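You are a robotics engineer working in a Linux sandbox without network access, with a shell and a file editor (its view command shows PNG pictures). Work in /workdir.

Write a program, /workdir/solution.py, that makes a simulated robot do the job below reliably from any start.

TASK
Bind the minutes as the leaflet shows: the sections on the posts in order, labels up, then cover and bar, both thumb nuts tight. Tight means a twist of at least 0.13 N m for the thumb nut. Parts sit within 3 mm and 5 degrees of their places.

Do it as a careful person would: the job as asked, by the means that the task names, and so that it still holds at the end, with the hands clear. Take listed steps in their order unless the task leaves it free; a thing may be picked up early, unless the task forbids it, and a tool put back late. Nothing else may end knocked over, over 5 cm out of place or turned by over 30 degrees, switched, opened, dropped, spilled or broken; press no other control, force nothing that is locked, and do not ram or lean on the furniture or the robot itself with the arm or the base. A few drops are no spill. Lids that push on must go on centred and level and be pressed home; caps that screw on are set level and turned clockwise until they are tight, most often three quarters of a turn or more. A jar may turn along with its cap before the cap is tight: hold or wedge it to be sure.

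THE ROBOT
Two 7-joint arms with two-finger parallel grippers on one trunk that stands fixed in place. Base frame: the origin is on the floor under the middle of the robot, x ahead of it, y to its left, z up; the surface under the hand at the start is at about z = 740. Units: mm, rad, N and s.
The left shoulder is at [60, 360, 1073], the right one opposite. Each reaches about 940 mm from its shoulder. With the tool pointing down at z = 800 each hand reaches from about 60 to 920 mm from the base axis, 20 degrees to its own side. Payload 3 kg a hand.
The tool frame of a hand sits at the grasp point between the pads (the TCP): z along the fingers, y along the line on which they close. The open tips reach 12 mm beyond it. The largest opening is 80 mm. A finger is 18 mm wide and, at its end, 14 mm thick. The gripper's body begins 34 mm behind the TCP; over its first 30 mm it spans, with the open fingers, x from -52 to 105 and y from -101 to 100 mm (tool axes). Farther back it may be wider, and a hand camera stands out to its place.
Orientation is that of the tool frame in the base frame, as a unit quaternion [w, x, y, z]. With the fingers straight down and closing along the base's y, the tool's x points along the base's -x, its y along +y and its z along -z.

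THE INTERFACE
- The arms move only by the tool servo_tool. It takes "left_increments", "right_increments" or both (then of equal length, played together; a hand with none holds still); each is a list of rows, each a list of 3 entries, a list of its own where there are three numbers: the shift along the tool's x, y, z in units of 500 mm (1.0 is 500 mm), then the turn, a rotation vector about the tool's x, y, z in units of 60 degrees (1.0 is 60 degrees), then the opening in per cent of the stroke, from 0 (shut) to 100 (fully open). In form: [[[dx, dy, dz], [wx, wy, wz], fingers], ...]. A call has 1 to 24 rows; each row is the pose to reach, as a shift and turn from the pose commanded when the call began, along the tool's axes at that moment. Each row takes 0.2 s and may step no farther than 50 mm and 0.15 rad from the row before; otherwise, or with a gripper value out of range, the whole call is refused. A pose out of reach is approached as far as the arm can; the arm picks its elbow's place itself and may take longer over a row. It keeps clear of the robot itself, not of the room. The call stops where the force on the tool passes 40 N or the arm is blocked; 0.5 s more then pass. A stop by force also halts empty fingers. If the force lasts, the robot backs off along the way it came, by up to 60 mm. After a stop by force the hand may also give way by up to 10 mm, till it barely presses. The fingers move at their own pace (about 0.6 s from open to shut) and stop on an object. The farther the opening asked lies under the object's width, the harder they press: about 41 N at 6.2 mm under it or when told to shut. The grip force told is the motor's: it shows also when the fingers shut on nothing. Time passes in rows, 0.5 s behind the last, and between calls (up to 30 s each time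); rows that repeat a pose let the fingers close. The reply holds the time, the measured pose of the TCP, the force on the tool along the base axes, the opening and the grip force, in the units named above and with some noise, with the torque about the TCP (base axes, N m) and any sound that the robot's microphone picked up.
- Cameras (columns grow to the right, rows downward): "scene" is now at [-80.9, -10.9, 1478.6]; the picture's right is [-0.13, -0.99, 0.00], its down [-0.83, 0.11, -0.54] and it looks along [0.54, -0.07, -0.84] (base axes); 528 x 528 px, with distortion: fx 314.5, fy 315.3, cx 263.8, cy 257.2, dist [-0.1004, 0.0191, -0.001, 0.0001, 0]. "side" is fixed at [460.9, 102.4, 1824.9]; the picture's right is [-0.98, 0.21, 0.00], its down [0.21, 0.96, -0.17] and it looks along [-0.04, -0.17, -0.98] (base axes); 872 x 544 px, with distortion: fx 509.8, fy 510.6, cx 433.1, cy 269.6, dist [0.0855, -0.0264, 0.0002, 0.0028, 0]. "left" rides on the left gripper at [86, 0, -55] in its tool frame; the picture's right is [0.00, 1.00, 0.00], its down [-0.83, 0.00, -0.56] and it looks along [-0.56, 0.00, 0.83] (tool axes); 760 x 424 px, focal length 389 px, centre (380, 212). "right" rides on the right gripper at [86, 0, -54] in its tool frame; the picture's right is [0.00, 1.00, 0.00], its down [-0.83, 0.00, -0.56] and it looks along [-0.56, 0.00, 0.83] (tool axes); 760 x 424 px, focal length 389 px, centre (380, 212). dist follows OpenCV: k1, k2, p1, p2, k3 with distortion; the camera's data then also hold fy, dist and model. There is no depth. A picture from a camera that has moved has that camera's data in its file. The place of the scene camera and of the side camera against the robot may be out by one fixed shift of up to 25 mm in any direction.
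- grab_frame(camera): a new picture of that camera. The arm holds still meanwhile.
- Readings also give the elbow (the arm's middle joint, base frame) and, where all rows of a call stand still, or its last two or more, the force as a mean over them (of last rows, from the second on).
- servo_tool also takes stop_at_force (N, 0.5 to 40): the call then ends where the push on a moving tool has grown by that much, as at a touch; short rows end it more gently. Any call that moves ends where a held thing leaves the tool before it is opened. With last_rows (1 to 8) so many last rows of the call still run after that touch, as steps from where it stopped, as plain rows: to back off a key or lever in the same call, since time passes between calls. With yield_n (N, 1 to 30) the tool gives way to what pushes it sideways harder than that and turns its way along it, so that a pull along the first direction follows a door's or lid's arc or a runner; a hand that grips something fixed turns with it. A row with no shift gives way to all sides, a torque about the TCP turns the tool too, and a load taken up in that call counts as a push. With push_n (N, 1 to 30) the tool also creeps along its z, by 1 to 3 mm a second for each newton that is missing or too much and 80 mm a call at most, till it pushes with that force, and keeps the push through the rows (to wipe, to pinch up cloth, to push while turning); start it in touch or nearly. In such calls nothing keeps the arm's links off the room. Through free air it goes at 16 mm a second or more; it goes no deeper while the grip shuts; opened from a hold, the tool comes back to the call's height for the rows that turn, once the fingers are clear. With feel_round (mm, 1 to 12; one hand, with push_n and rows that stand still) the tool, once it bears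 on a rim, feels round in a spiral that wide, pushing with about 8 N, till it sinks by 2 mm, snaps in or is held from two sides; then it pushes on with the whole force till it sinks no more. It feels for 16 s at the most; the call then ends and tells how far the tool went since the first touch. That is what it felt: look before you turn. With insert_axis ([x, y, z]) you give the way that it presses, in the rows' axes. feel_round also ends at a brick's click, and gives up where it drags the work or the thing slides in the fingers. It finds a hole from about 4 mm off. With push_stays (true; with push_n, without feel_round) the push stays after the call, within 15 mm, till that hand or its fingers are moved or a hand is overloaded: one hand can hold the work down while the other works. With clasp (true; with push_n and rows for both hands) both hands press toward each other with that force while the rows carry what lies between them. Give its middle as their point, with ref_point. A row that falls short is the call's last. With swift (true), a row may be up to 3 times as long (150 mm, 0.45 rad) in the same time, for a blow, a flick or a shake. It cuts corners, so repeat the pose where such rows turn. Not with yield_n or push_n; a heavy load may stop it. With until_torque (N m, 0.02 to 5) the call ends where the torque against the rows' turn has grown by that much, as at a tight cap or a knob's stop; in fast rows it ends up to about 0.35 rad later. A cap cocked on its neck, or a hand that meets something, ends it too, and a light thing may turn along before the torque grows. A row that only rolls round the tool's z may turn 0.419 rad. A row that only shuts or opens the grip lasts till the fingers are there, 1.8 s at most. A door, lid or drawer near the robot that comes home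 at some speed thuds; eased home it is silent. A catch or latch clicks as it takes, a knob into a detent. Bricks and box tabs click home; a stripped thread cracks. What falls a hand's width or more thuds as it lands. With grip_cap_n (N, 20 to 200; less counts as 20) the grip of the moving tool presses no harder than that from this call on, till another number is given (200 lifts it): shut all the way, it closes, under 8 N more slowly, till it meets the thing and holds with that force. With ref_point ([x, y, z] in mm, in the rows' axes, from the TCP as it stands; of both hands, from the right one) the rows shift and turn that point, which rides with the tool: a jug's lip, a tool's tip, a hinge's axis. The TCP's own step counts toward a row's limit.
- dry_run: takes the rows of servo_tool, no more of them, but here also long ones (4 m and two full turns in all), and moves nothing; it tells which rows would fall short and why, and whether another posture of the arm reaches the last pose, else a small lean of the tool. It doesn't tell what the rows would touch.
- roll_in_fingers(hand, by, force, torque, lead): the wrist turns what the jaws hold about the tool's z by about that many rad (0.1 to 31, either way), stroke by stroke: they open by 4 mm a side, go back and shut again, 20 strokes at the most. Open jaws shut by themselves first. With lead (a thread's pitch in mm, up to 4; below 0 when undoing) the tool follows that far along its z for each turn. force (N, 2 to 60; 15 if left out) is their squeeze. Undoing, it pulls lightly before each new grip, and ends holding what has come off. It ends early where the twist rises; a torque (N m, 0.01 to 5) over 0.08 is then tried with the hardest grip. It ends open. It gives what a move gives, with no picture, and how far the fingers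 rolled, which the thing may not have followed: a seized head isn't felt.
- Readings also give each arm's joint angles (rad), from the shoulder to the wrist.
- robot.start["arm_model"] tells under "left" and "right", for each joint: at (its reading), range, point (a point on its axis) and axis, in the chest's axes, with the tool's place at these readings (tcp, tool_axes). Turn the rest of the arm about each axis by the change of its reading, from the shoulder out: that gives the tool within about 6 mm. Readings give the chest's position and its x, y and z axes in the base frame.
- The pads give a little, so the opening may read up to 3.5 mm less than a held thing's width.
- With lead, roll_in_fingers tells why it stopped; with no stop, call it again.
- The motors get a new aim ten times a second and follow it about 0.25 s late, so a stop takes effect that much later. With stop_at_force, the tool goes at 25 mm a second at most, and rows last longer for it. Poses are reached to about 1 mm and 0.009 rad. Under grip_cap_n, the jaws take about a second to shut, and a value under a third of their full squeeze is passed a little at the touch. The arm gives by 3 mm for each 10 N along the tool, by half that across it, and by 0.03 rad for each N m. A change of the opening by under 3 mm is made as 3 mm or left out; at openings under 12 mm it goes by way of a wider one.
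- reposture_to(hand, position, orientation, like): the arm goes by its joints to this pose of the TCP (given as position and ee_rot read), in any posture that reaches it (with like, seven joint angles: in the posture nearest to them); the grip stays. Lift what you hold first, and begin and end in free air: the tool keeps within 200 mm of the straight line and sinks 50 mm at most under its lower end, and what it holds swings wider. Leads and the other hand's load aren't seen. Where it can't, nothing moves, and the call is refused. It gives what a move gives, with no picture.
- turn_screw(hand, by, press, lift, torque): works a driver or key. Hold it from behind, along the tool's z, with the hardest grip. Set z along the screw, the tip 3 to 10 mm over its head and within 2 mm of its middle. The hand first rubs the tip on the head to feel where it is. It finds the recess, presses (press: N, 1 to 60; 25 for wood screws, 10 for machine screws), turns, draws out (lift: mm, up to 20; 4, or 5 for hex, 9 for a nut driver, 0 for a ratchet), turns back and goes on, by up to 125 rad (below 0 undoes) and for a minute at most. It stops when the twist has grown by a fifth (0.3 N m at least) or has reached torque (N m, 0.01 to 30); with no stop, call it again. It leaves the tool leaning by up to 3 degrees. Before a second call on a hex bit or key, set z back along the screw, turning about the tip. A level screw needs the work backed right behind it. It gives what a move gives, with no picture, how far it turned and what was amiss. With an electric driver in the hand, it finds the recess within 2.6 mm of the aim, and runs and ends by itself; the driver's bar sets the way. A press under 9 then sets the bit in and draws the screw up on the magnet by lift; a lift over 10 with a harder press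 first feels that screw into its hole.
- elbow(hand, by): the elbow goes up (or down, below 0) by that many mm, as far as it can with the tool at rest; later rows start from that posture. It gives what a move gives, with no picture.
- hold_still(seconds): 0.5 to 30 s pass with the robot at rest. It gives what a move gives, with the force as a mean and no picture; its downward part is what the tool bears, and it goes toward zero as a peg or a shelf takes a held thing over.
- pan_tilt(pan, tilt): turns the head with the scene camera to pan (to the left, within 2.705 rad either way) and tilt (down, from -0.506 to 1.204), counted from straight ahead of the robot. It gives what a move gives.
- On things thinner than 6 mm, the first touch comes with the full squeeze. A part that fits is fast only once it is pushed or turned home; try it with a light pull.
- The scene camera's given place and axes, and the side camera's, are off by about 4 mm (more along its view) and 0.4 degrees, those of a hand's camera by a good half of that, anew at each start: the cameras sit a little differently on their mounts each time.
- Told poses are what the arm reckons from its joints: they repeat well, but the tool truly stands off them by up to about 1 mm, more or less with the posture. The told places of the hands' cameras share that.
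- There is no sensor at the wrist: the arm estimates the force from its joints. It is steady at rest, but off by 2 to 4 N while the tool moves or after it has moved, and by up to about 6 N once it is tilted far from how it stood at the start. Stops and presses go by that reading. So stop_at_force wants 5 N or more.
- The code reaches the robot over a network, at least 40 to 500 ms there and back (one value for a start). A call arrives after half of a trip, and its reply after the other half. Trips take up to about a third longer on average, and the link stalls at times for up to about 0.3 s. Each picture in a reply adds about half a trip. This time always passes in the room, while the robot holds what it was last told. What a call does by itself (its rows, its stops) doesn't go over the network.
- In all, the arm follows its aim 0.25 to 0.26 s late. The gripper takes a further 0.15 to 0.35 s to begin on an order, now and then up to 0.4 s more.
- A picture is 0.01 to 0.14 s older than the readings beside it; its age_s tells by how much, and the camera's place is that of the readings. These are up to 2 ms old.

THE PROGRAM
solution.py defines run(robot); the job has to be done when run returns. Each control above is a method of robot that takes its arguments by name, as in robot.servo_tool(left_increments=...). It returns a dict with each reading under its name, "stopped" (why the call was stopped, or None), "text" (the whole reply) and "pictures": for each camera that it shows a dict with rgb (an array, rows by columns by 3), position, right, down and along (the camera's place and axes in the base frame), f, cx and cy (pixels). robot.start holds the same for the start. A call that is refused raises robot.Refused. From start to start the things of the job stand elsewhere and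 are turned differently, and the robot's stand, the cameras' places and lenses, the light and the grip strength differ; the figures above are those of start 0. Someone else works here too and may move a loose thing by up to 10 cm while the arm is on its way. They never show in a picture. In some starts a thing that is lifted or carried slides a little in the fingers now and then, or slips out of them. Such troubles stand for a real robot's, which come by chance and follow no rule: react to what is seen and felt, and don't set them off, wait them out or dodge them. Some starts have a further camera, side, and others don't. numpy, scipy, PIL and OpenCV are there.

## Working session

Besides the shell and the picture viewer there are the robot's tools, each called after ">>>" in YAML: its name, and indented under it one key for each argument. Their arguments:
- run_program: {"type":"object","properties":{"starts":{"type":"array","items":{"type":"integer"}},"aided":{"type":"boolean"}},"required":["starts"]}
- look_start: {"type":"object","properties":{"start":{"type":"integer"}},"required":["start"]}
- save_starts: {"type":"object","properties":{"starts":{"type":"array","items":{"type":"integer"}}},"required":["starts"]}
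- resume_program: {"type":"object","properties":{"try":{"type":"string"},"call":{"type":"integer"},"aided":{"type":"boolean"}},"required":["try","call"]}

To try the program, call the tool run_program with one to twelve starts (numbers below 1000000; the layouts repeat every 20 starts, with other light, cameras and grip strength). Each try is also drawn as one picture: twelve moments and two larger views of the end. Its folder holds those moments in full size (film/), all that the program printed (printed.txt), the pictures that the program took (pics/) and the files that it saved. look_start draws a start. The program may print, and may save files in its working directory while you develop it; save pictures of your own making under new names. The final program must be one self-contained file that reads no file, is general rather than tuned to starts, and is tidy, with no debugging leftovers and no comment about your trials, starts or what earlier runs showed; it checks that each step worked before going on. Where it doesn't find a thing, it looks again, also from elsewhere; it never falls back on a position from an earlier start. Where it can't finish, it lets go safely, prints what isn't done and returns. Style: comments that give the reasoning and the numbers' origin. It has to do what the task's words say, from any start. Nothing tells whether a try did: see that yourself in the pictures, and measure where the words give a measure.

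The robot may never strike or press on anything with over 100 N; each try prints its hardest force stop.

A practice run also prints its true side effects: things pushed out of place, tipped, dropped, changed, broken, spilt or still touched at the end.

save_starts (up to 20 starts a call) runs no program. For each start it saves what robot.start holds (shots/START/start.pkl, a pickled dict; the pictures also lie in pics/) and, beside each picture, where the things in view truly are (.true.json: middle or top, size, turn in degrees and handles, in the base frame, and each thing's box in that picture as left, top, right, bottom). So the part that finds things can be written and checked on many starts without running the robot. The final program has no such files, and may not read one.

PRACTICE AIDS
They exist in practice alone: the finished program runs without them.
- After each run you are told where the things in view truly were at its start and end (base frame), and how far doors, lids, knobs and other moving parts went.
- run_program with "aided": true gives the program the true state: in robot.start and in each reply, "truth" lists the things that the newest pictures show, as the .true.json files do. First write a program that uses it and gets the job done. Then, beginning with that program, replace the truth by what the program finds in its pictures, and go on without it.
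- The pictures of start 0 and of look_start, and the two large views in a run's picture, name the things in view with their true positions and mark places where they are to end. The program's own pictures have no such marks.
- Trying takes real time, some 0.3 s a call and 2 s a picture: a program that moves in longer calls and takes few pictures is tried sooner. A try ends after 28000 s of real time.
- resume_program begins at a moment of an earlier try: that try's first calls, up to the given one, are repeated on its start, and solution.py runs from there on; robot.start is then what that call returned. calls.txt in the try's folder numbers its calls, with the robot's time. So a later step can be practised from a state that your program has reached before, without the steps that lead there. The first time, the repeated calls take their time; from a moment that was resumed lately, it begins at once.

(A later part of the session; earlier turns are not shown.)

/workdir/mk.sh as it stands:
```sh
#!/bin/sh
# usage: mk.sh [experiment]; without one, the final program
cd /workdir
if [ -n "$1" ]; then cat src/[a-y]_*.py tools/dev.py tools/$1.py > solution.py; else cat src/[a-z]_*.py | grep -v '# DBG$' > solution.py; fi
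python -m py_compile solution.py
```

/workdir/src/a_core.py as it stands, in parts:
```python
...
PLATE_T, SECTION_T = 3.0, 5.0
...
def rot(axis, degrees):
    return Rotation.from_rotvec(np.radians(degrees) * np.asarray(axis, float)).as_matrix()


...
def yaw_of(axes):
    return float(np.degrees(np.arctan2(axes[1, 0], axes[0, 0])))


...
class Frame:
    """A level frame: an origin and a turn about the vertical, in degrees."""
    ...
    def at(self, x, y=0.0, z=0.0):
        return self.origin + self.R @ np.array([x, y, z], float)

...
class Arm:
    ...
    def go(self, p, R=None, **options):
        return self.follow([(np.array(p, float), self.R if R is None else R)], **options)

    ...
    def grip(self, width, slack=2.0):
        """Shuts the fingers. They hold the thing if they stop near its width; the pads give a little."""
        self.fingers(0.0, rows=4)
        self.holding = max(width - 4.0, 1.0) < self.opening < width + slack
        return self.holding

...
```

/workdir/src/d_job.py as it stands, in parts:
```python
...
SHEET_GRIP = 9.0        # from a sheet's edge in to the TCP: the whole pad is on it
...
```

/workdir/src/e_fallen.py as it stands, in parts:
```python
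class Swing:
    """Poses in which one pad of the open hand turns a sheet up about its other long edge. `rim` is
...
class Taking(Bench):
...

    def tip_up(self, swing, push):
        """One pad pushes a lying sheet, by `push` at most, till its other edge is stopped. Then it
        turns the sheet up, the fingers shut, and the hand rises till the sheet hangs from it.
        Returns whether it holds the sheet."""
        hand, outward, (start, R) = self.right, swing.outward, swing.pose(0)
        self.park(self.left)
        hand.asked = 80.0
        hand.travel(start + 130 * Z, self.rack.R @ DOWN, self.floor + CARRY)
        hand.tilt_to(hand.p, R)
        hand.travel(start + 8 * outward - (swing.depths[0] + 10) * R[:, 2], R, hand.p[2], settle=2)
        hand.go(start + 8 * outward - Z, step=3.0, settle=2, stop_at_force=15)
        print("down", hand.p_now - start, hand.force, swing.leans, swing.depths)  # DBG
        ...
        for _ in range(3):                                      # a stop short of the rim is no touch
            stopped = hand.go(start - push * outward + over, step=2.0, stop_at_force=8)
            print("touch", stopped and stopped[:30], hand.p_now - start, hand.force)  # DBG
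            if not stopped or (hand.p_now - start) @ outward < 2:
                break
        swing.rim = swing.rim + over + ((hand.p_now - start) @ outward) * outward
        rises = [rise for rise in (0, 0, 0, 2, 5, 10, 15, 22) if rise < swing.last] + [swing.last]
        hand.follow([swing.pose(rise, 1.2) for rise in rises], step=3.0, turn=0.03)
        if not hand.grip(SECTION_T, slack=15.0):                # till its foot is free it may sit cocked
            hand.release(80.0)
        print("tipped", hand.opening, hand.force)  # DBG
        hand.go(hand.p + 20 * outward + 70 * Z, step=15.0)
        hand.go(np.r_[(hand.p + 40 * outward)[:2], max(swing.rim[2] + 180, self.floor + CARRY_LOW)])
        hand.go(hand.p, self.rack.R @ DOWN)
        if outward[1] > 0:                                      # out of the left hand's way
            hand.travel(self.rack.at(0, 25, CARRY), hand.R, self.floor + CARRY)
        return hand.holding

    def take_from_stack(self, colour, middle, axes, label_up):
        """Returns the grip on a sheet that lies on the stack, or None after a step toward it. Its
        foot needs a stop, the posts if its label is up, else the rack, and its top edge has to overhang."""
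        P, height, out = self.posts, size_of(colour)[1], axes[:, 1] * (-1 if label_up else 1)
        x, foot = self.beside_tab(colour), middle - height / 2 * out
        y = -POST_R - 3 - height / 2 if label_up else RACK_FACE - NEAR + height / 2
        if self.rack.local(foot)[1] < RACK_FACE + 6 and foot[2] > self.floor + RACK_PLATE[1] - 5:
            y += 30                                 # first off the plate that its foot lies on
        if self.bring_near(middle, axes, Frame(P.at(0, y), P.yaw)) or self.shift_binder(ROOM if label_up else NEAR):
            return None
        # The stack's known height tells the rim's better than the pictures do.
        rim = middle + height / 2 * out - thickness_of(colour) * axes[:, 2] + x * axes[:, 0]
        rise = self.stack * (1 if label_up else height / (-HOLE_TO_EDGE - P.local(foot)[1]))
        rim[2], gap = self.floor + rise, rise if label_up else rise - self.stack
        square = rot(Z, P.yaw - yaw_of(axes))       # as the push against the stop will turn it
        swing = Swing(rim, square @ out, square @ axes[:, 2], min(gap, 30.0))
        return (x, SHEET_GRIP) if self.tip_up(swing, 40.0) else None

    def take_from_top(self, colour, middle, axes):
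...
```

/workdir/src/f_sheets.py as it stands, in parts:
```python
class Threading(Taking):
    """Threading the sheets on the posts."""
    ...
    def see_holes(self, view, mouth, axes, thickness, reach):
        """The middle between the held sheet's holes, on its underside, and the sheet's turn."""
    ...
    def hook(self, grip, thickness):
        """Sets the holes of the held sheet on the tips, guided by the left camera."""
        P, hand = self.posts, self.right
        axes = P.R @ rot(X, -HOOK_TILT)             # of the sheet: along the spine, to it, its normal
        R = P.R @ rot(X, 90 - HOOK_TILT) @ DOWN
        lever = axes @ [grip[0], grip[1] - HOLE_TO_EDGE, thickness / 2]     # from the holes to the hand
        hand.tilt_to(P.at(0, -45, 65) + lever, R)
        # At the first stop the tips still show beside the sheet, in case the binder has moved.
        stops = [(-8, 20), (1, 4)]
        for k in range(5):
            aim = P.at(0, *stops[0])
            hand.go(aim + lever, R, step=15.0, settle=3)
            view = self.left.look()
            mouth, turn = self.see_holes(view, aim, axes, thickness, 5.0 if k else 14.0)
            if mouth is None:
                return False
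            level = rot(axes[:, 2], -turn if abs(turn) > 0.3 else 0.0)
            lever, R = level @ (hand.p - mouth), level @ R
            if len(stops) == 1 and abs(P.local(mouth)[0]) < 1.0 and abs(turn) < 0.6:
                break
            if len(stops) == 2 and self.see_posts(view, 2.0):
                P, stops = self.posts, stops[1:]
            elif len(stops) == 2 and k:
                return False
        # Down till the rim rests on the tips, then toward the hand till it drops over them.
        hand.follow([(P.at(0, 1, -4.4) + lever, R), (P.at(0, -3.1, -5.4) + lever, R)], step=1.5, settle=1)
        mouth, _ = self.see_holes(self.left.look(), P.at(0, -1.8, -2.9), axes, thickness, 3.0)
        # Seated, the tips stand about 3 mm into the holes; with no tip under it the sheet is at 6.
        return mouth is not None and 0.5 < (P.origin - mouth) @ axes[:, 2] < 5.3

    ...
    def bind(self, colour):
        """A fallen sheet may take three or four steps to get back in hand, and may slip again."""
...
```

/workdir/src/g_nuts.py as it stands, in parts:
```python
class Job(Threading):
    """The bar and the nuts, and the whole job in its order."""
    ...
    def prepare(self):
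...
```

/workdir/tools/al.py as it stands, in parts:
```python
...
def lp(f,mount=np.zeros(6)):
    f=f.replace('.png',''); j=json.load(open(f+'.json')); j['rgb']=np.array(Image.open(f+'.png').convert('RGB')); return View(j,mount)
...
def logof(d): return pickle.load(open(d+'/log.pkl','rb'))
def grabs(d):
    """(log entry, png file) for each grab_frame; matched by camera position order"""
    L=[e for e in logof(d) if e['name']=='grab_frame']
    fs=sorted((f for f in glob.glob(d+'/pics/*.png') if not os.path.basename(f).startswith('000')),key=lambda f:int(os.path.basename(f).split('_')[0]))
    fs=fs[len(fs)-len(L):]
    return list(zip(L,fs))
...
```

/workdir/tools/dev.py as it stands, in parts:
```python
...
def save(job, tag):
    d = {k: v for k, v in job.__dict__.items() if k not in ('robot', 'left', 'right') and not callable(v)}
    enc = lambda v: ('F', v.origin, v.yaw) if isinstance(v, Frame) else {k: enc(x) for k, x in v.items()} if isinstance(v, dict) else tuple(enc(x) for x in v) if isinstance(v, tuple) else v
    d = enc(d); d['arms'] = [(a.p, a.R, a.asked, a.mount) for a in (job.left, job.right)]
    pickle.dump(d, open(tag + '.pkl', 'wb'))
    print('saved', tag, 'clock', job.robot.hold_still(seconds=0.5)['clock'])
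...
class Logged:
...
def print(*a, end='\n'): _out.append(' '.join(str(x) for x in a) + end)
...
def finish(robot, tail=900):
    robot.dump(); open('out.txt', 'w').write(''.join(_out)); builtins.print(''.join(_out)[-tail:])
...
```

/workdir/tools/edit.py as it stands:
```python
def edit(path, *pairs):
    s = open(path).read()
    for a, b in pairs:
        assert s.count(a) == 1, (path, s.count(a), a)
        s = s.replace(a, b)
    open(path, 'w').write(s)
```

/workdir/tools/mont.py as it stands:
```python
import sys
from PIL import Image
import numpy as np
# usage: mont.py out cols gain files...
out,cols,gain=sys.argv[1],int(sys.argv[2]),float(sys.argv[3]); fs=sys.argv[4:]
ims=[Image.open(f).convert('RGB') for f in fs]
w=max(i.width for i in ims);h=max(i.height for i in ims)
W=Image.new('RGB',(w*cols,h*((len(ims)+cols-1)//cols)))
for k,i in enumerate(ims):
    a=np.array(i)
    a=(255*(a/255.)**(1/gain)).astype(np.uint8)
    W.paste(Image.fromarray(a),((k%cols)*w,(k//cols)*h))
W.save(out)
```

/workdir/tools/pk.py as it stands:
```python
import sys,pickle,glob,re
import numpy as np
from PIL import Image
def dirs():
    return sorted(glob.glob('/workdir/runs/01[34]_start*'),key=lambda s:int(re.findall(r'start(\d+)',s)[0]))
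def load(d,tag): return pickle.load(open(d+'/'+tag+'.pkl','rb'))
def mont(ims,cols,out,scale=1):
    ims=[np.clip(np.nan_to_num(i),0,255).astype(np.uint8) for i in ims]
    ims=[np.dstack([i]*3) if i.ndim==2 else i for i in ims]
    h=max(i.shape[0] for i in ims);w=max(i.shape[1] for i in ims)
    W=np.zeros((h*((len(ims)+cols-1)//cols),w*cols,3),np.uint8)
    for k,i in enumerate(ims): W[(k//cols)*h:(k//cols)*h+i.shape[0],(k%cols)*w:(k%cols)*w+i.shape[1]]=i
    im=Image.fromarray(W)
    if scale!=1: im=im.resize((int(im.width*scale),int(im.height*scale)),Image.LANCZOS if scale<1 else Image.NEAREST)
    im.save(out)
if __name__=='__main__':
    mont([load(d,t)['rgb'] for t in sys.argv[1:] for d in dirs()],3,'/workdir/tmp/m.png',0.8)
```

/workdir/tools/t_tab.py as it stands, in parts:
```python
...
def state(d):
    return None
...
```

```bash
cd /workdir; awk '/--- blue/{p=1} p' runs/093_start488/out.txt | cut -c1-190 | head -170
```

```text
--- blue
posts [-0.  -0.  -0.1] 0.04 [0.72, 0.66]
edge [0. 0. 0.] 0.8
!! 92 carry stopped in row 4 (right hand): the held thing left the tool; the commanded pose is now the []
saved drop_93 clock 179.2
sheet 3 [ 14.69 143.69  14.49] [ 1.    0.01 -0.02] [ 0.02 -0.17  0.99] 0.7
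in rack [16.07 87.24 74.94] [0.17 0.56 0.81] [0.93 0.39]
label up False
posts [ 0.1  0.  -0. ] -0.09 [0.69, 0.68]
off [-5.7 -7.2  0.8]
posts [ 0.6  1.7 -0.1] -0.78 [0.68, 0.66]
sheet 2 [15.59 86.   16.86] [ 1.    0.07 -0.  ] [ 0.02 -0.2   0.98] 0.9
in rack [15.22 74.52 57.94] [0.06 0.59 0.81] [0.81 0.53]
label up False
posts [-0.1 -0.2  0.1] -0.18 [0.72, 0.64]
off [-3.7  1.4  5.2]
down [-0.66  8.71  0.58] [-0.3  1.2  6.2] (np.float64(20.81709882759634), 35) (np.float64(4.868255084977722), 15)
!! 148 tip_up stopped in row 12 (right hand): the force on the tool changed by as much as was asked; the []
touch stopped in row 12 (right hand) [-1.36 -8.99  0.78] [-2.1  0.5  1.4]
tipped 4.9 [1.4 0.9 1.2]
posts [ 0.4 -2.   0.1] 0.09 [0.73, 0.71]
posts [-0.  -0.1  0.2] -0.11 [0.73, 0.69]
holes [  3.2 -11.8  22.1] [ 3.2 -3.8  2.1] -0.32 0.54 [-1.  -0.5 -2.3]
posts [ 0.1  0.1 -0.3] -0.04 [0.61, 0.67]
holes [-0.1  1.4  3.7] [-0.1  0.4 -0.3] -0.13 0.52 [-0.1 -1.1 -2.2]
holes [ 0.2 -1.2 -3.3] [ 0.2  0.6 -0.4] 0.03 0.6 [ 0.7  3.  -1. ]
posts [-0.  -0.1  0.1] 0.2 [0.68, 0.65]
flat [-0.26  0.22] 0.19 1.0
--- green
posts [0.  0.1 0.1] 0.02 [0.68, 0.66]
edge [-0. -3.  0.] 0.82
holes [ 5.2 -8.  19.6] [ 5.2  0.  -0.4] 0.13 0.54 [-1.  -1.6 -2.8]
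posts [ 0.  -0.1 -0.4] -0.27 [0.58, 0.66]
holes [-0.2  1.   3.9] [-0.2 -0.  -0.1] 0.09 0.53 [ 0.7 -2.8 -2.1]
holes [ 0.5 -1.4 -3.4] [ 0.5  0.4 -0.5] 0.01 0.58 [ 0.   1.3 -1.7]
posts [-0.  -0.5 -0. ] 0.15 [0.68, 0.68]
flat [-0.32 -0.45] 0.2 1.0
--- yellow
posts [ 0.  0. -0.] 0.06 [0.69, 0.7]
edge [ 0.  -1.5  0. ] 0.79
!! 217 carry stopped in row 4 (right hand): the held thing left the tool; the commanded pose is now the []
saved drop_218 clock 432.2
sheet 3 [ 16.47 119.34  22.48] [1.   0.   0.01] [-0.01 -0.24  0.97] 0.83
in rack [15.21 87.9  57.68] [0.13 0.57 0.81] [0.96 0.53]
label up False
posts [ 0.1  0.3 -0.4] 0.07 [0.67, 0.66]
off [ -6.4 -27.    0.1]
!! 239 drag stopped in row 5 (left hand): the force on the tool changed by as much as was asked; the c []
sheet 3 [ 20.7  144.66  28.2 ] [1.   0.01 0.01] [-0.01 -0.31  0.95] 0.83
in rack [21.94 86.51 89.83] [0.2  0.55 0.81] [0.95 0.41]
label up False
posts [-0.2 -0.1 -0.3] 0.0 [0.69, 0.67]
off [-1.9 -1.9  0.5]
posts [ 1.1  1.9 -0.3] 0.38 [0.69, 0.69]
sheet 3 [21.31 84.59 28.8 ] [ 1.   -0.08  0.  ] [-0.03 -0.3   0.95] 0.86
in rack [20.82 77.57 57.78] [0.14 0.57 0.81] [0.95 0.6 ]
label up False
posts [ 0.2  0.1 -0.1] 0.15 [0.7, 0.68]
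off [-3.6 -0.8 -5. ]
down [-0.47  8.08 -0.51] [-1.6 -0.7  2.4] (np.float64(30.0), 35) (np.float64(8.565538799476684), 15)
!! 296 tip_up stopped in row 24 (right hand): the force on the tool changed by as much as was asked; the []
touch stopped in row 24 (right hand) [  0.23 -32.02   0.49] [-0.8  0.8  1.6]
tipped 6.1 [0.4 4.3 0.4]
posts [-0.4 -2.  -0.2] -0.25 [0.71, 0.7]
posts [-0.  -0.2 -0.1] -0.06 [0.71, 0.72]
holes [-10.9 -21.6  27.9] [-11.  -13.6   7.9] 1.38 0.32 [-0.6 -1.1 -2.3]
HOOK FAILED
posts [ 0.1 -0.1 -0.4] -0.2 [0.6, 0.69]
holes [-11.6 -20.6  28.5] [-11.7 -12.5   8.5] 1.52 0.32 [ 0.5 -2.7 -3.2]
HOOK FAILED
posts [ 0.2 -0.3 -0.2] 0.1 [0.64, 0.68]
holes [-11.3 -19.9  28.9] [-11.4 -11.8   8.9] 1.37 0.39 [ 2.  -1.9 -2.1]
HOOK FAILED
posts [ 0.  -0.2 -0.3] -0.05 [0.62, 0.69]
sheet 3 [ 11.72 212.94  29.73] [1.   0.01 0.01] [-0.01  0.    1.  ] 0.83
in rack [ -0.09  78.26 105.56] [0.38 0.45 0.81] [0.8 0.2]
label up True
posts [-0.  -0.4  0.4] 0.08 [0.59, 0.58]
on post [25.1  24.26]
off [-11.   -4.2   0.7]
down [ 0.01 -8.45 -0.73] [-0.2 -0.2  0.3] (np.float64(30.0), 35) (11.5, 15)
!! 394 tip_up stopped in row 18 (right hand): the force on the tool changed by as much as was asked; the []
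touch stopped in row 18 (right hand) [ 0.91 21.25 -0.63] [ 1.3 -3.5 -3.1]
tipped 11.8 [-0.6 -6.   3.4]
posts [3.6 0.7 3.5] 2.67 [0.11, 0.1]
posts [ -1.7 -46.3 -45.9] -1.92 [0.12, 0.12]
posts [ -4.4 -19.9 -20.6] -16.45 [0.13, 0.12]
posts [-6.2  4.5 -2.4] 9.58 [0.14, 0.13]
posts [ 1.9 14.2 14.1] -8.98 [0.12, 0.12]
posts [-11.7   7.7  29.6] 6.72 [0.13, 0.15]
FAILED at call 441 ine 1471, in mend
    self.get_ready()
    ~~~~~~~~~~~~~~^^
  File "solution.py", line 1455, in get_ready
    self.measure_posts()
    ~~~~~~~~~~~~~~~~~~^^
  File "solution.py", line 930, in measure_posts
    raise Trouble("the posts are not in sight")
<run_path>.Trouble: the posts are not in sight

saved end clock 880.3
!! 445 lift_to stopped in row 22 (right hand): the force on the tool changed by as much as was asked; the []
```

View /workdir/runs/093_start488/film.png

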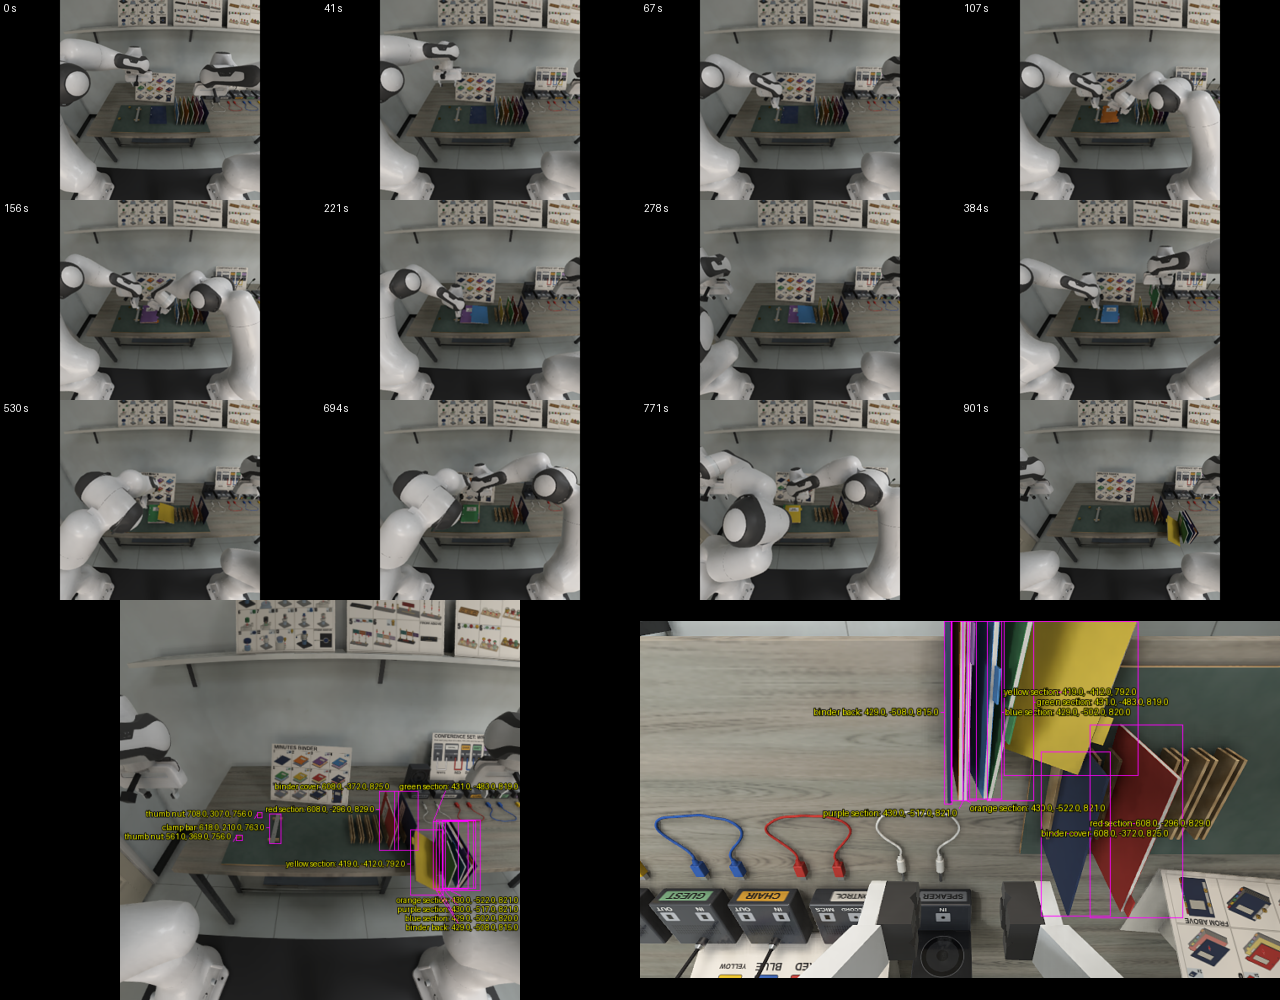

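```bash
cd /workdir; cat > tmp/v1.py <<'EOF'
import sys; sys.path.insert(0,'tools')
from al import *
G=grabs('runs/093_start488')
for e,f in G:
    if 290<e['n']<441: print(e['n'],e['where'],os.path.basename(f))
L=logof('runs/093_start488')
for e in L:
    if 388<e['n']<408: r=e['reply']; print(e['n'],e['name'],e['where'],np.round(r['right_position'],1),r['right_opening'],r['right_force'],r['right_moment'])
EOF
python tmp/v1.py; grep -h "^rack" runs/093_start48*/out.txt | head -3; grep -h "^tipped" runs/0[6-9]*/out.txt | awk '{print $2}' | sort -n | tr '\n' ' '
```

```text
307 ['measure_posts', 'look_from'] 354_left.png
309 ['measure_posts', 'look_from'] 356_left.png
318 ['thread', 'hook'] 365_left.png
323 ['measure_posts', 'look_from'] 370_left.png
332 ['thread', 'hook'] 380_left.png
337 ['measure_posts', 'look_from'] 385_left.png
346 ['thread', 'hook'] 394_left.png
351 ['measure_posts', 'look_from'] 400_left.png
367 ['survey_rack', 'look_from'] 416_right.png
369 ['survey_rack', 'look_from'] 419_right.png
371 ['survey_rack', 'look_from'] 421_right.png
374 ['find_sheet', 'look_from'] 424_left.png
376 ['find_sheet', 'look_from'] 426_left.png
380 ['find_sheet', 'look_from'] 430_left.png
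382 ['mend2', 'mend'] 432_left.png
402 ['measure_posts', 'look_from'] 454_left.png
406 ['measure_posts', 'look_from'] 458_left.png
409 ['find_binder', 'look_from'] 461_left.png
411 ['find_binder', 'look_from'] 463_left.png
415 ['find_binder', 'look_from'] 467_left.png
417 ['find_binder', 'look_from'] 469_left.png
419 ['find_binder', 'look_from'] 471_left.png
421 ['measure_posts', 'look_from'] 473_left.png
423 ['measure_posts', 'look_from'] 475_left.png
427 ['find_binder', 'look_from'] 480_left.png
429 ['find_binder', 'look_from'] 482_left.png
433 ['find_binder', 'look_from'] 486_left.png
435 ['find_binder', 'look_from'] 488_left.png
437 ['find_binder', 'look_from'] 490_left.png
439 ['measure_posts', 'look_from'] 492_left.png
389 servo_tool ['tip_up', 'tilt_to'] [615.7  32.  921.4] 79.4 [0.3, -1.0, -2.9] [0.06, -0.03, 0.0]
390 elbow ['tilt_to', 'raise_elbow'] [615.   32.8 921.8] 79.4 [0.6, -1.5, -0.1] [0.02, -0.03, 0.02]
391 servo_tool ['take_from_stack', 'tip_up'] [614.1  12.4 811. ] 79.4 [-0.6, -0.9, 0.2] [-0.02, -0.05, -0.08]
392 servo_tool ['take_from_stack', 'tip_up'] [614.7  23.7 791.5] 79.4 [-0.2, -0.2, 0.3] [-0.11, -0.1, 0.0]
393 servo_tool ['take_from_stack', 'tip_up'] [615.1  23.8 792.7] 79.4 [-0.7, -1.3, -1.4] [0.07, -0.12, -0.13]
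394 servo_tool ['take_from_stack', 'tip_up'] [615.6  53.4 791.6] 80.2 [1.3, -3.5, -3.1] [0.22, -0.07, 0.03]
395 servo_tool ['take_from_stack', 'tip_up'] [614.3  60.2 847.9] 80.2 [0.7, -4.8, -5.4] [0.01, -0.18, -0.18]
396 servo_tool ['take_from_stack', 'tip_up'] [613.6  85.  888.3] 80.2 [-0.5, -4.3, -5.0] [0.26, -0.06, -0.29]
397 servo_tool ['tip_up', 'grip'] [614.2  83.2 892.3] 11.8 [-0.6, -6.0, 3.4] [0.14, -0.03, -0.2]
398 servo_tool ['take_from_stack', 'tip_up'] [613.   65.6 956.6] 11.8 [-0.5, -1.0, -10.4] [-0.01, 0.08, -0.23]
399 servo_tool ['take_from_stack', 'tip_up'] [612.2  26.2 950.7] 11.8 [-0.5, 0.5, -8.0] [-0.44, 0.12, -0.06]
400 servo_tool ['take_from_stack', 'tip_up'] [613.5  25.  950.4] 11.4 [-0.3, -0.3, -8.2] [0.09, 0.0, 0.03]
401 servo_tool ['measure_posts', 'look_from'] [613.   25.4 950.1] 11.4 [-0.6, -2.5, -9.4] [0.3, -0.06, 0.04]
rack [ 402.29 -189.84  898.8 ] 0.39048755623662396 [ 2.  6.  9. 19. 12. 17.] [-16.  50. -84.  16.  80. -50.]
rack [558.44 -90.58 898.7 ] 0.17517112263948895 [2. 4. 7. 9. 3. 8.] [-18.  50. -86.  16.  82. -52.]
rack [ 555.6  -189.62  898.8 ] 0.0382224012342587 [ 1.  5.  7.  8.  5. 10.] [-18.  50. -86.  18.  84. -50.]
2.8 4.6 4.8 4.8 4.8 4.8 4.8 4.8 4.8 4.8 4.8 4.8 4.9 4.9 4.9 4.9 4.9 4.9 4.9 4.9 5.9 6.1 6.2 11.8 79.6 79.8 79.8 79.9 79.9 79.9 79.9 79.9 79.9 79.9 79.9 79.9 79.9 79.9 79.9 79.9 80.0 80.0 80.0 80.0 80.0 80.0 80.0 80.0 Traceback (most recent call last):
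  File "/workdir/tmp/v1.py", line 8, in <module>
    if 388<e['n']<408: r=e['reply']; print(e['n'],e['name'],e['where'],np.round(r['right_position'],1),r['right_opening'],r['right_force'],r['right_moment'])
                                                                                ~^^^^^^^^^^^^^^^^^^
KeyError: 'right_position'
```

```bash
cd /workdir; P=runs/093_start488/pics; python tools/mont.py tmp/m.png 2 1.3 $P/365_left.png $P/394_left.png $P/432_left.png $P/454_left.png; cat > tmp/v1.py <<'EOF'
import sys; sys.path.insert(0,'tools')
from al import *
L=logof('runs/093_start488')
for e in L:
    if 290<e['n']<318 and 'right_position' in e['reply']: r=e['reply']; print(e['n'],e['name'],e['where'],np.round(r['right_position'],1),r['right_opening'],r['right_force'],r['right_moment'],[l for l in r['text'].split('\n') if 'slid' in l or 'heard' in l])
EOF
python tmp/v1.py;  grep -A4 "^tipped [2-6]\." runs/0[6-9]*/out.txt | grep -E "tipped|holes" | cut -c1-120 | awk '/tipped/{printf "\n%s ", $0; n=0; next} n++==0{sub(/.*holes/,"");printf "%s",$0}'
```

```text
291 servo_tool ['tip_up', 'tilt_to'] [630.3 -16.7 941.4] 79.4 [0.7, 0.9, 0.3] [-0.06, 0.03, -0.02] []
292 elbow ['tilt_to', 'raise_elbow'] [630.  -16.1 941.6] 79.4 [-0.6, 1.2, 0.0] [-0.06, -0.09, -0.03] []
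293 servo_tool ['take_from_stack', 'tip_up'] [629.3   1.6 827.7] 79.4 [-0.3, -0.4, -0.3] [0.11, -0.07, -0.03] []
294 servo_tool ['take_from_stack', 'tip_up'] [629.3  -7.7 811.4] 79.4 [-1.6, -0.7, 2.4] [0.19, -0.1, 0.13] []
295 servo_tool ['take_from_stack', 'tip_up'] [629.3  -7.3 812.5] 79.4 [-1.8, -0.4, 2.0] [0.18, -0.1, 0.07] []
296 servo_tool ['take_from_stack', 'tip_up'] [630.  -47.8 812.4] 79.8 [-0.8, 0.8, 1.6] [0.31, 0.04, 0.09] []
297 servo_tool ['take_from_stack', 'tip_up'] [630.3 -73.7 861.8] 79.8 [-0.1, 1.3, -0.9] [0.05, 0.04, -0.1] []
298 servo_tool ['tip_up', 'grip'] [629.8 -70.1 862.5] 6.1 [0.4, 4.3, 0.4] [0.68, 0.08, 0.0] []
299 servo_tool ['take_from_stack', 'tip_up'] [629.7 -53.4 931.7] 4.9 [-0.7, -1.0, -0.7] [0.26, -0.02, -0.08] []
300 servo_tool ['take_from_stack', 'tip_up'] [629.2 -13.3 968. ] 4.9 [-1.7, 0.4, 0.3] [0.18, -0.17, 0.12] []
301 servo_tool ['take_from_stack', 'tip_up'] [629.3 -12.3 968.8] 4.9 [0.7, -0.8, -1.6] [0.05, 0.09, -0.12] []
302 servo_tool ['take_from_stack', 'tip_up'] [ 601.7 -114.8 1074.7] 4.9 [-1.2, -1.1, -1.4] [0.1, -0.15, -0.12] []
303 servo_tool ['get_ready', 'shift_binder'] [ 601.6 -115.  1074.4] 4.9 [1.2, -0.1, -0.2] [-0.17, 0.16, 0.0] []
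304 servo_tool ['get_ready', 'shift_binder'] [ 601.6 -115.  1074.3] 4.9 [1.3, 0.0, -0.1] [-0.16, 0.19, 0.02] []
305 servo_tool ['get_ready', 'shift_binder'] [ 602.3 -114.7 1074.3] 4.9 [0.6, 0.4, -1.9] [-0.18, 0.1, 0.07] []
306 servo_tool ['measure_posts', 'look_from'] [ 602.  -114.7 1074.1] 4.9 [0.9, -1.0, -0.4] [0.08, 0.15, -0.07] []
308 servo_tool ['measure_posts', 'look_from'] [ 602.  -114.6 1074.2] 4.9 [0.8, -1.2, -0.5] [0.09, 0.14, -0.06] []
310 servo_tool ['carry', 'lift_to'] [ 602.4 -115.1  948.5] 4.9 [0.7, -0.7, -0.6] [0.11, -0.04, 0.02] []
311 servo_tool ['thread', 'carry'] [624.4   7.6 948.8] 4.9 [0.3, -1.7, 0.1] [0.22, -0.11, -0.13] []
312 elbow ['tilt_to', 'raise_elbow'] [624.6   8.1 948.1] 4.9 [-0.4, -0.2, -2.2] [0.08, -0.13, -0.1] []
313 servo_tool ['hook', 'tilt_to'] [624.8   8.5 944.5] 4.9 [1.4, 0.2, -3.4] [-0.03, 0.03, -0.03] []
314 elbow ['tilt_to', 'raise_elbow'] [625.1   8.3 944.5] 4.9 [0.8, -0.3, -2.1] [0.01, 0.06, -0.01] []
315 servo_tool ['hook', 'tilt_to'] [625.    8.2 939.7] 4.9 [-0.4, 0.0, -1.7] [-0.16, 0.07, -0.04] []
316 elbow ['tilt_to', 'raise_elbow'] [624.6   9.1 939.8] 4.9 [0.2, -0.1, -3.0] [0.06, 0.02, -0.06] []
317 servo_tool ['thread', 'hook'] [625.1  44.6 894.6] 4.9 [-0.6, -1.1, -2.3] [-0.08, -0.03, 0.05] []

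runs/060_start119/out.txt:tipped 4.9 [-1.   2.8  1.3]  [ 1.6 -8.6 20.6] [ 1.6 -0.7  0.6] -0.1 0.6 [-0.6  0.9 -1.1]
runs/076_start409/out.txt:tipped 4.9 [-0.1  1.   1. ]  [-2.8 -8.9 20.6] [-2.8 -0.9  0.6] -0.11 0.59 [-1.8 -2.7  0. ]
runs/076_start410/out.txt:tipped 4.8 [-1.   2.5  0.5]  [ -0.8 -10.9  21.4] [-0.8 -2.8  1.4] 1.25 0.55 [ 2.2  1.3 -0.4]
runs/077_start406/out.txt:tipped 4.8 [-0.3  2.   0.2]  [-2.4 18.1 40.6] [-1.5 26.1 20.6] -11.59 0.2 [ 0.8 -0.3 -0.4]
runs/077_start410/out.txt:tipped 4.8 [ 0.2 -1.7  2.2]  [ -5.  -20.5 -14.8] [ -5.  -12.5 -34.8] 2.92 0.25 [ 0.6  2.5 -2.2]
runs/077_start415/out.txt:tipped 4.9 [ 0.  -2.1  1. ] 
runs/078_start409/out.txt:tipped 4.9 [1.5 2.  3.1]  [-1.2 -7.6 19. ] [-1.2  0.4 -1. ] -0.56 0.62 [-0.4 -1.6  0.1]
runs/078_start409/out.txt:tipped 4.9 [1.  2.6 2.6]  [  3.6 -13.4  22.7] [ 3.6 -5.4  2.7] 0.86 0.62 [-2.1 -1.6 -0.2]
runs/079_start409/out.txt:tipped 4.9 [2.3 3.5 0.3] 
runs/079_start409/out.txt:tipped 5.9 [-2.1  7.6  2.6]  [ -6.8 -38.8  -2.7] [ -6.6 -30.8 -22.7] 23.69 0.36 [-1.5 -1.1  0.5]
runs/080_start401/out.txt:tipped 4.8 [3.7 0.4 0.9]  [ 4.8 -9.5 21.3] [ 4.8 -1.6  1.3] 0.14 0.64 [ 2.4 -1.  -2.1]
runs/083_start419/out.txt:tipped 4.8 [ 3.1  1.2 -0.5]  [  4.9 -12.5  22.5] [ 4.9 -4.4  2.5] 0.28 0.6 [-1.6  0.5 -0.8]
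runs/084_start405/out.txt:tipped 2.8 [ 0.6 -2.   2.8]  [ 0.6 -8.5 18.2] [ 0.6 -0.5 -1.8] 0.5 0.57 [-0.6 -3.2 -1.1]
runs/084_start424/out.txt:tipped 6.2 [-4.3  4.6  0.6]  [-8.2 -6.2 31.3] [-8.2  1.9 11.3] 10.36 0.44 [ 0.3 -1.3 -3.8]
runs/085_start422/out.txt:tipped 4.6 [ 1.  -0.1  2.5]  [ 1.5 -9.1 19.9] [ 1.5 -1.1 -0.1] 0.58 0.6 [ 2.8 -1.9  1.2]
runs/085_start428/out.txt:tipped 4.8 [ 1.5 -1.5 -1.6]  [ 3.  -9.7 20.6] [ 3.  -1.8  0.6] 1.95 0.59 [ 2.2 -1.4 -2.6]
runs/085_start438/out.txt:tipped 4.9 [-3.2 -1.3  1.2]  [-1.8 -8.9 21.3] [-1.8 -0.9  1.3] 0.72 0.53 [-2.  -0.4 -0.6]
runs/086_start428/out.txt:tipped 4.8 [-0.3  1.6  0.4]  [ 1.2 -8.7 20.9] [ 1.2 -0.7  0.9] 0.17 0.54 [ 2.3 -1.2 -3. ]
runs/087_start447/out.txt:tipped 4.8 [-1.3 -0.1 -2.7]  [-0.3 -7.9 21.3] [-0.3  0.1  1.3] 0.4 0.55 [-1.8 -1.2 -2.6]
runs/087_start447/out.txt:tipped 4.8 [-1.7  0.3 -0.4]  [-0.4 -9.6 21.2] [-0.4 -1.6  1.2] 0.91 0.56 [-0.9  0.1 -1.5]
runs/087_start450/out.txt:tipped 4.8 [ 0.9  0.5 -1.4]  [ -0.5 -10.9  21.1] [-0.5 -2.9  1.1] 0.4 0.59 [ 0.4 -1.9 -1.3]
runs/093_start488/out.txt:tipped 4.9 [1.4 0.9 1.2]  [  3.2 -11.8  22.1] [ 3.2 -3.8  2.1] -0.32 0.54 [-1.  -0.5 -2.3]
runs/093_start488/out.txt:tipped 6.1 [0.4 4.3 0.4]  [-10.9 -21.6  27.9] [-11.  -13.6   7.9] 1.38 0.32 [-0.6 -1.1 -2.3]
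```

View /workdir/tmp/m.png

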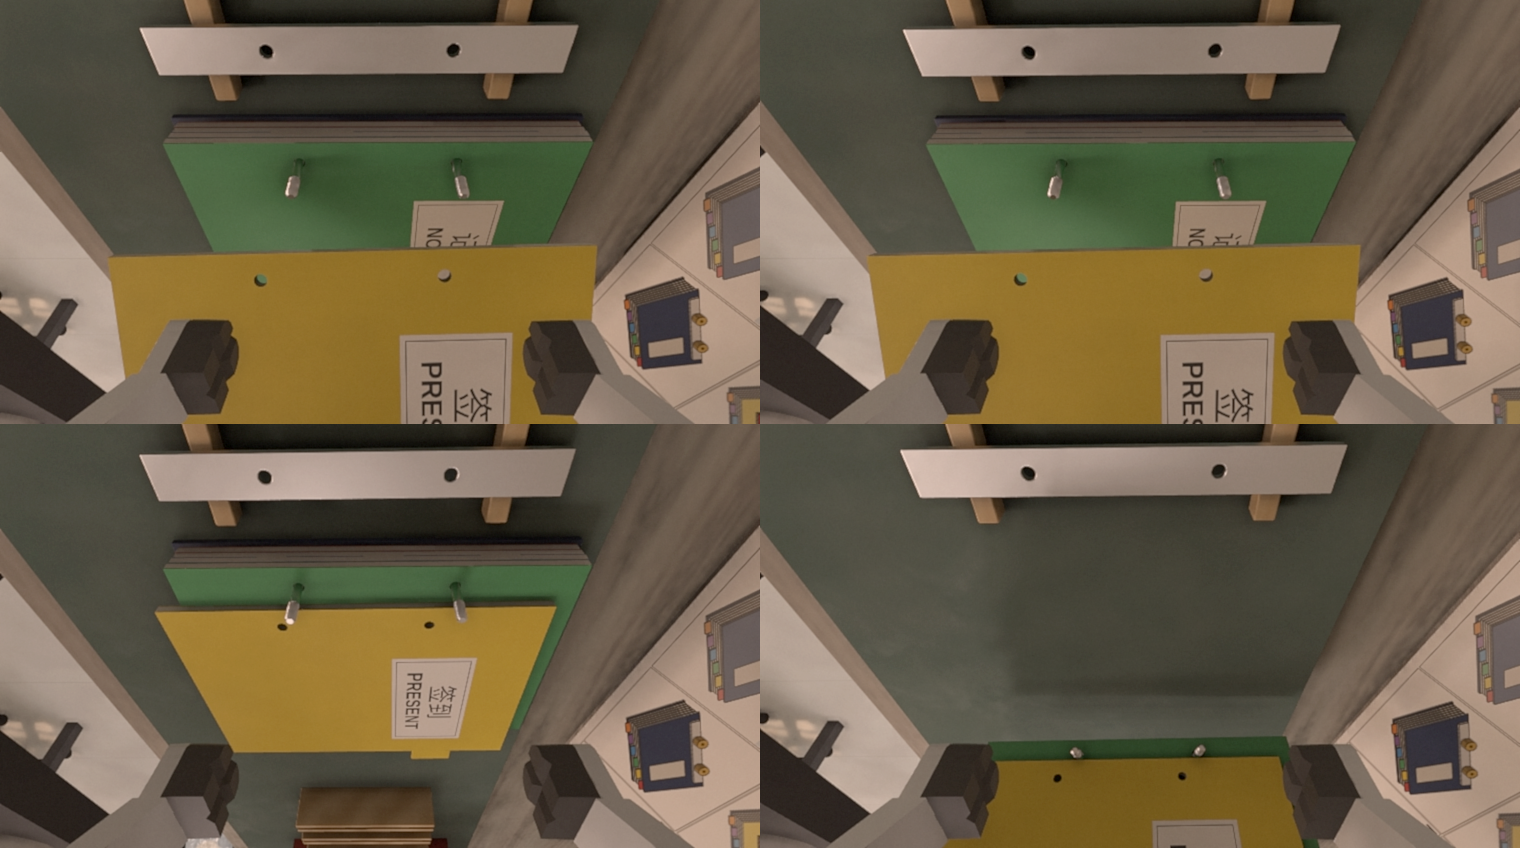

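```bash
cd /workdir; grep -H "^tipped" runs/*/out.txt | awk '$2>6.3 && $2<70' | cut -c1-90; echo; cat tools/x11.py; cat tools/x10.py; cat tools/x9.py
```

```text
runs/093_start488/out.txt:tipped 11.8 [-0.6 -6.   3.4]

def run(robot):
    """Exercises the rare paths: failed hooks and every viewpoint of measure_posts."""
    robot = Logged(robot); job = Job(robot); hook, see = job.hook, job.see_posts; state = dict(h=0, deny=0)
    def hook2(*a):
        ok = hook(*a); state['h'] += 1
        if state['h'] in (1, 3, 4, 5):
            state['deny'] = 5 if state['h'] in (1, 5) else 0
            return False
        return ok
    def see2(view, reach):
        P = job.posts; ok = see(view, reach)
        if state['deny']:
            print('denied', ok, 'flat', lies_flat(view, Frame(job.posts.at(0, 0, job.stack - POST_H), job.posts.yaw), job.tops[0]))
            state['deny'] -= 1; job.posts = P; return False
        return ok
    job.hook, job.see_posts = hook2, see2
    try:
        order = job.prepare()
        for c in order[:2]: print('---', c); job.bind(c)
        print('DONE')
    except Exception as e:
        print(f'FAILED at call {robot.n} ' + traceback.format_exc()[-400:])
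    job.clear_hands(); finish(robot, 4500)
def brief():
    keep = ('SEEN', 'on post', 'off', 'touch', 'tipped', 'HOOK', 'DROP', 'BOUND', 'FAIL', 'edge', 'Trouble', '  File', 'fell', 'NO ')
    L = ''.join(_out).split('\n')
    return '\n'.join(l.replace('stopped in row', '').replace('(right hand)', '') for l in L if l.startswith(keep) or 'Error' in l or 'Trouble' in l)
def run(robot):
    robot = Logged(robot); path = open('/workdir/tmp/state.txt').read().strip()
    job = restore(robot, path) if path else restore_any(robot)
    if path:
        for a in (job.left, job.right): a.sync(); a.asked = a.opening
    fs = job.find_sheet
    def find_sheet(colour):
        m, A, up = fs(colour); l = job.rack.local(m)
        print('SEEN', robot.n, f"{'U' if up else 'D'}({l[0]:.0f},{l[1]:.0f},{l[2]:.0f},t{np.degrees(np.arctan2(-A[1, 2], A[2, 2])):.0f},y{yaw_of(A):.0f})")
        return m, A, up
    job.find_sheet = find_sheet
    c = getattr(job, 'colour', None) or [c for c in ('orange', 'purple', 'blue', 'green', 'yellow', 'red', 'navy') if c in job.slots][0]
    try:
        job.right.holding = False
        job.fetch = job.mend; mend = job.mend; cnt = []
        def mend2(c):
            cnt.append(1); assert len(cnt) < 6; return mend(c)
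        job.mend = mend2; job.bind(c); print('BOUND', c, robot.n)
    except Exception as e:
        print('FAILED at call', robot.n, traceback.format_exc()[-400:])
    finish(robot, 1); builtins.print(brief()[-1200:])
def run(robot):
    robot = Logged(robot); job = Job(robot)
    rng = np.random.default_rng(int(np.sum(robot.start['pictures']['left']['rgb'].astype(np.int64))) % 2**31)
    hand = job.right; play = hand.play; st = dict(s=None); lines = []
    def play2(poses, openings=None, **o):
        if st['s'] is not None and hand.holding:
            for n, (p, R) in enumerate(poses):
                tilt = np.degrees(angle_between(R, job.rack.R @ DOWN)); _, y, z = job.rack.local(p)
                if (y + tilt if y > st['y0'] + 12 else st['y0'] + z - 326) > st['s']:
                    lines.append(f"\n{st['c']} y{y:.0f} z{z:.0f} t{tilt:.0f}"); st['s'] = None
                    m = min(len(poses), n + 4); hand.holding = False
                    play(poses[:m], [0.] * n + [20.] * (m - n))
                    save(job, f'drop_{robot.n + 1}'); lines.append(f'@{robot.n}')
                    raise Dropped
        return play(poses, openings, **o)
    hand.play = play2
    fs = job.find_sheet
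    def find_sheet(colour):
        m, A, up = fs(colour); l = job.rack.local(m)
        lines.append(f"{'U' if up else 'D'}({l[1]:.0f},{l[2]:.0f},{np.degrees(np.arctan2(-A[1, 2], A[2, 2])):.0f})")
        return m, A, up
    job.find_sheet = find_sheet
    try:
        for i, colour in enumerate(job.prepare() + ['navy']):
            st['y0'] = y0 = job.rack.local(job.slots[colour][0].origin)[1]
            st['c'] = job.colour = colour
            u = rng.uniform(); st['s'] = rng.uniform(y0 - 130, y0 - 10) if u < .2 and i != 2 and i < 4 else rng.uniform(y0 + 12, 30) if u < .65 else rng.uniform(30, 195)
            job.bind(colour); lines.append('ok')
    except Exception as e:
        lines.append(f'FAILED {robot.n} ' + traceback.format_exc()[-100:])
    save(job, 'end')
    finish(robot, 1); builtins.print(' '.join(lines), ''.join(_out).count('HOOK FAILED'), 'hook fails', ''.join(_out).count('blocked'), 'blocked')
```

```bash
cd /workdir; cat > tmp/ed2.py <<'EOF'
import sys; sys.path.insert(0,'tools')
from edit import edit
edit('src/e_fallen.py',
('''    def tip_up(self, swing, push):
        """One pad pushes a lying sheet, by `push` at most, till its other edge is stopped. Then it
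        turns the sheet up, the fingers shut, and the hand rises till the sheet hangs from it.
        Returns whether it holds the sheet."""''',
'''    def tip_up(self, swing, push, slack=15.0):
        """One pad pushes a lying sheet, by `push` at most, till its other edge is stopped. Then it
        turns the sheet up, the fingers shut, and the hand rises till the sheet hangs from it.
        Till then it may sit cocked and seem thicker by `slack`. Returns whether it holds the sheet."""'''),
('''        if not hand.grip(SECTION_T, slack=15.0):                # till its foot is free it may sit cocked
''','''        if not hand.grip(SECTION_T, slack):
'''),
('''        rim[2], gap = self.floor + rise, rise if label_up else rise - self.stack
        square = rot(Z, P.yaw - yaw_of(axes))       # as the push against the stop will turn it
        swing = Swing(rim, square @ out, square @ axes[:, 2], min(gap, 30.0))
        return (x, SHEET_GRIP) if self.tip_up(swing, 40.0) else None
''','''        rim[2] = self.floor + rise
        # Against the posts it overhangs the tabs under it by only 3 mm: the finger must not go deep
        # enough to catch one, and a grip that is two sheets thick is let go.
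        gap, slack = (min(rise, SECTION_T), 4.0) if label_up else (min(rise - self.stack, 30.0), 15.0)
        square = rot(Z, P.yaw - yaw_of(axes))       # as the push against the stop will turn it
        swing = Swing(rim, square @ out, square @ axes[:, 2], gap)
        return (x, SHEET_GRIP) if self.tip_up(swing, 40.0, slack) else None
'''))
edit('src/f_sheets.py',
('''            mouth, turn = self.see_holes(view, aim, axes, thickness, 5.0 if k else 14.0)
            if mouth is None:
                return False
''','''            for deeper in (0,) if k else (0, 18, -18):      # a sheet taken after a fall may sit anywhere
                mouth, turn = self.see_holes(view, aim - deeper * axes[:, 1], axes, thickness, 5.0 if k else 14.0)
                if mouth is not None:
                    break
            else:
                return False
'''))
EOF
python tmp/ed2.py; cat > tools/x20.py <<'EOF'

def run(robot):
    """Every sheet is first laid on the stack, label up, and taken anew."""
    robot = Logged(robot); job = Job(robot); hook = job.hook; state = dict(n=0); lines = []
    def hook2(*a):
        state['n'] -= 1
        return hook(*a) if state['n'] < 0 else False
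    job.hook = hook2
    mend = job.mend
    def mend2(c):
        lines.append('m'); save(job, f'drop_{robot.n + 1}'); return mend(c)
    job.mend = mend2
    try:
        for c in job.prepare() + ['navy']:
            print('---', c); lines.append(c); state['n'] = 3; job.bind(c)
        lines.append('DONE')
    except Exception as e:
        lines.append(f'FAILED at call {robot.n} ' + traceback.format_exc()[-300:])
    finish(robot, 1); builtins.print(' '.join(lines), [l.split()[1] for l in ''.join(_out).split('\n') if l.startswith('tipped')], ''.join(_out).count('HOOK FAILED'))
EOF
./mk.sh x20 && echo BUILT
cat > tmp/v2.py <<'EOF'
import sys; sys.path.insert(0,'tools')
from al import *
import time
d=pickle.load(open('runs/093_start488/drop_218.pkl','rb'))
mount=d['arms'][0][3]; P=Frame(*pickle.load(open('runs/093_start488/drop_218.pkl','rb'))['posts'][1:])
v=lp('runs/093_start488/pics/365_left.png',mount)
class B: pass
b=B(); b.posts=P; b.right=B(); b.right.force=0
axes=P.R@rot(X,-35)
for deeper in (0,18,-18):
    t=time.time(); print(Threading.see_holes(b,v,P.at(0,-8,20)-deeper*axes[:,1],axes,5.0,14.0),time.time()-t)
EOF
python tmp/v2.py
```

```text
BUILT
holes [-10.2 -21.1  28. ] [-10.2 -13.1   8. ] 1.17 0.42 0
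(array([614.46, 136.38, 826.74]), 1.1690625237332997) 0.12794160842895508
holes [-10.2 -21.1  28. ] [-10.2   1.6  -2.3] 1.21 0.56 0
(array([614.45, 136.39, 826.78]), 1.205999385971728) 0.11796975135803223
holes [  0.7  -2.8 -14.1] [  0.7  -9.5 -23.7] -0.29 0.56 0
(array([625.36, 154.7 , 784.72]), -0.29421233505276184) 0.12456250190734863
```

```bash
cd /workdir; cat > tmp/ed3.py <<'EOF'
import sys; sys.path.insert(0,'tools')
from edit import edit
edit('src/f_sheets.py',
('''            for deeper in (0,) if k else (0, 18, -18):      # a sheet taken after a fall may sit anywhere
                mouth, turn = self.see_holes(view, aim - deeper * axes[:, 1], axes, thickness, 5.0 if k else 14.0)
                if mouth is not None:
                    break
            else:
                return False
''','''            mouth, turn = self.see_holes(view, aim, axes, thickness, 5.0 if k else 14.0)
            if mouth is None and k == 0:            # taken after a fall, it may sit deeper in the fingers
                mouth, turn = self.see_holes(view, aim - 18 * axes[:, 1], axes, thickness, 14.0)
            if mouth is None:
                return False
'''))
EOF
python tmp/ed3.py; ./mk.sh x20 && echo BUILT
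```

```text
BUILT
```

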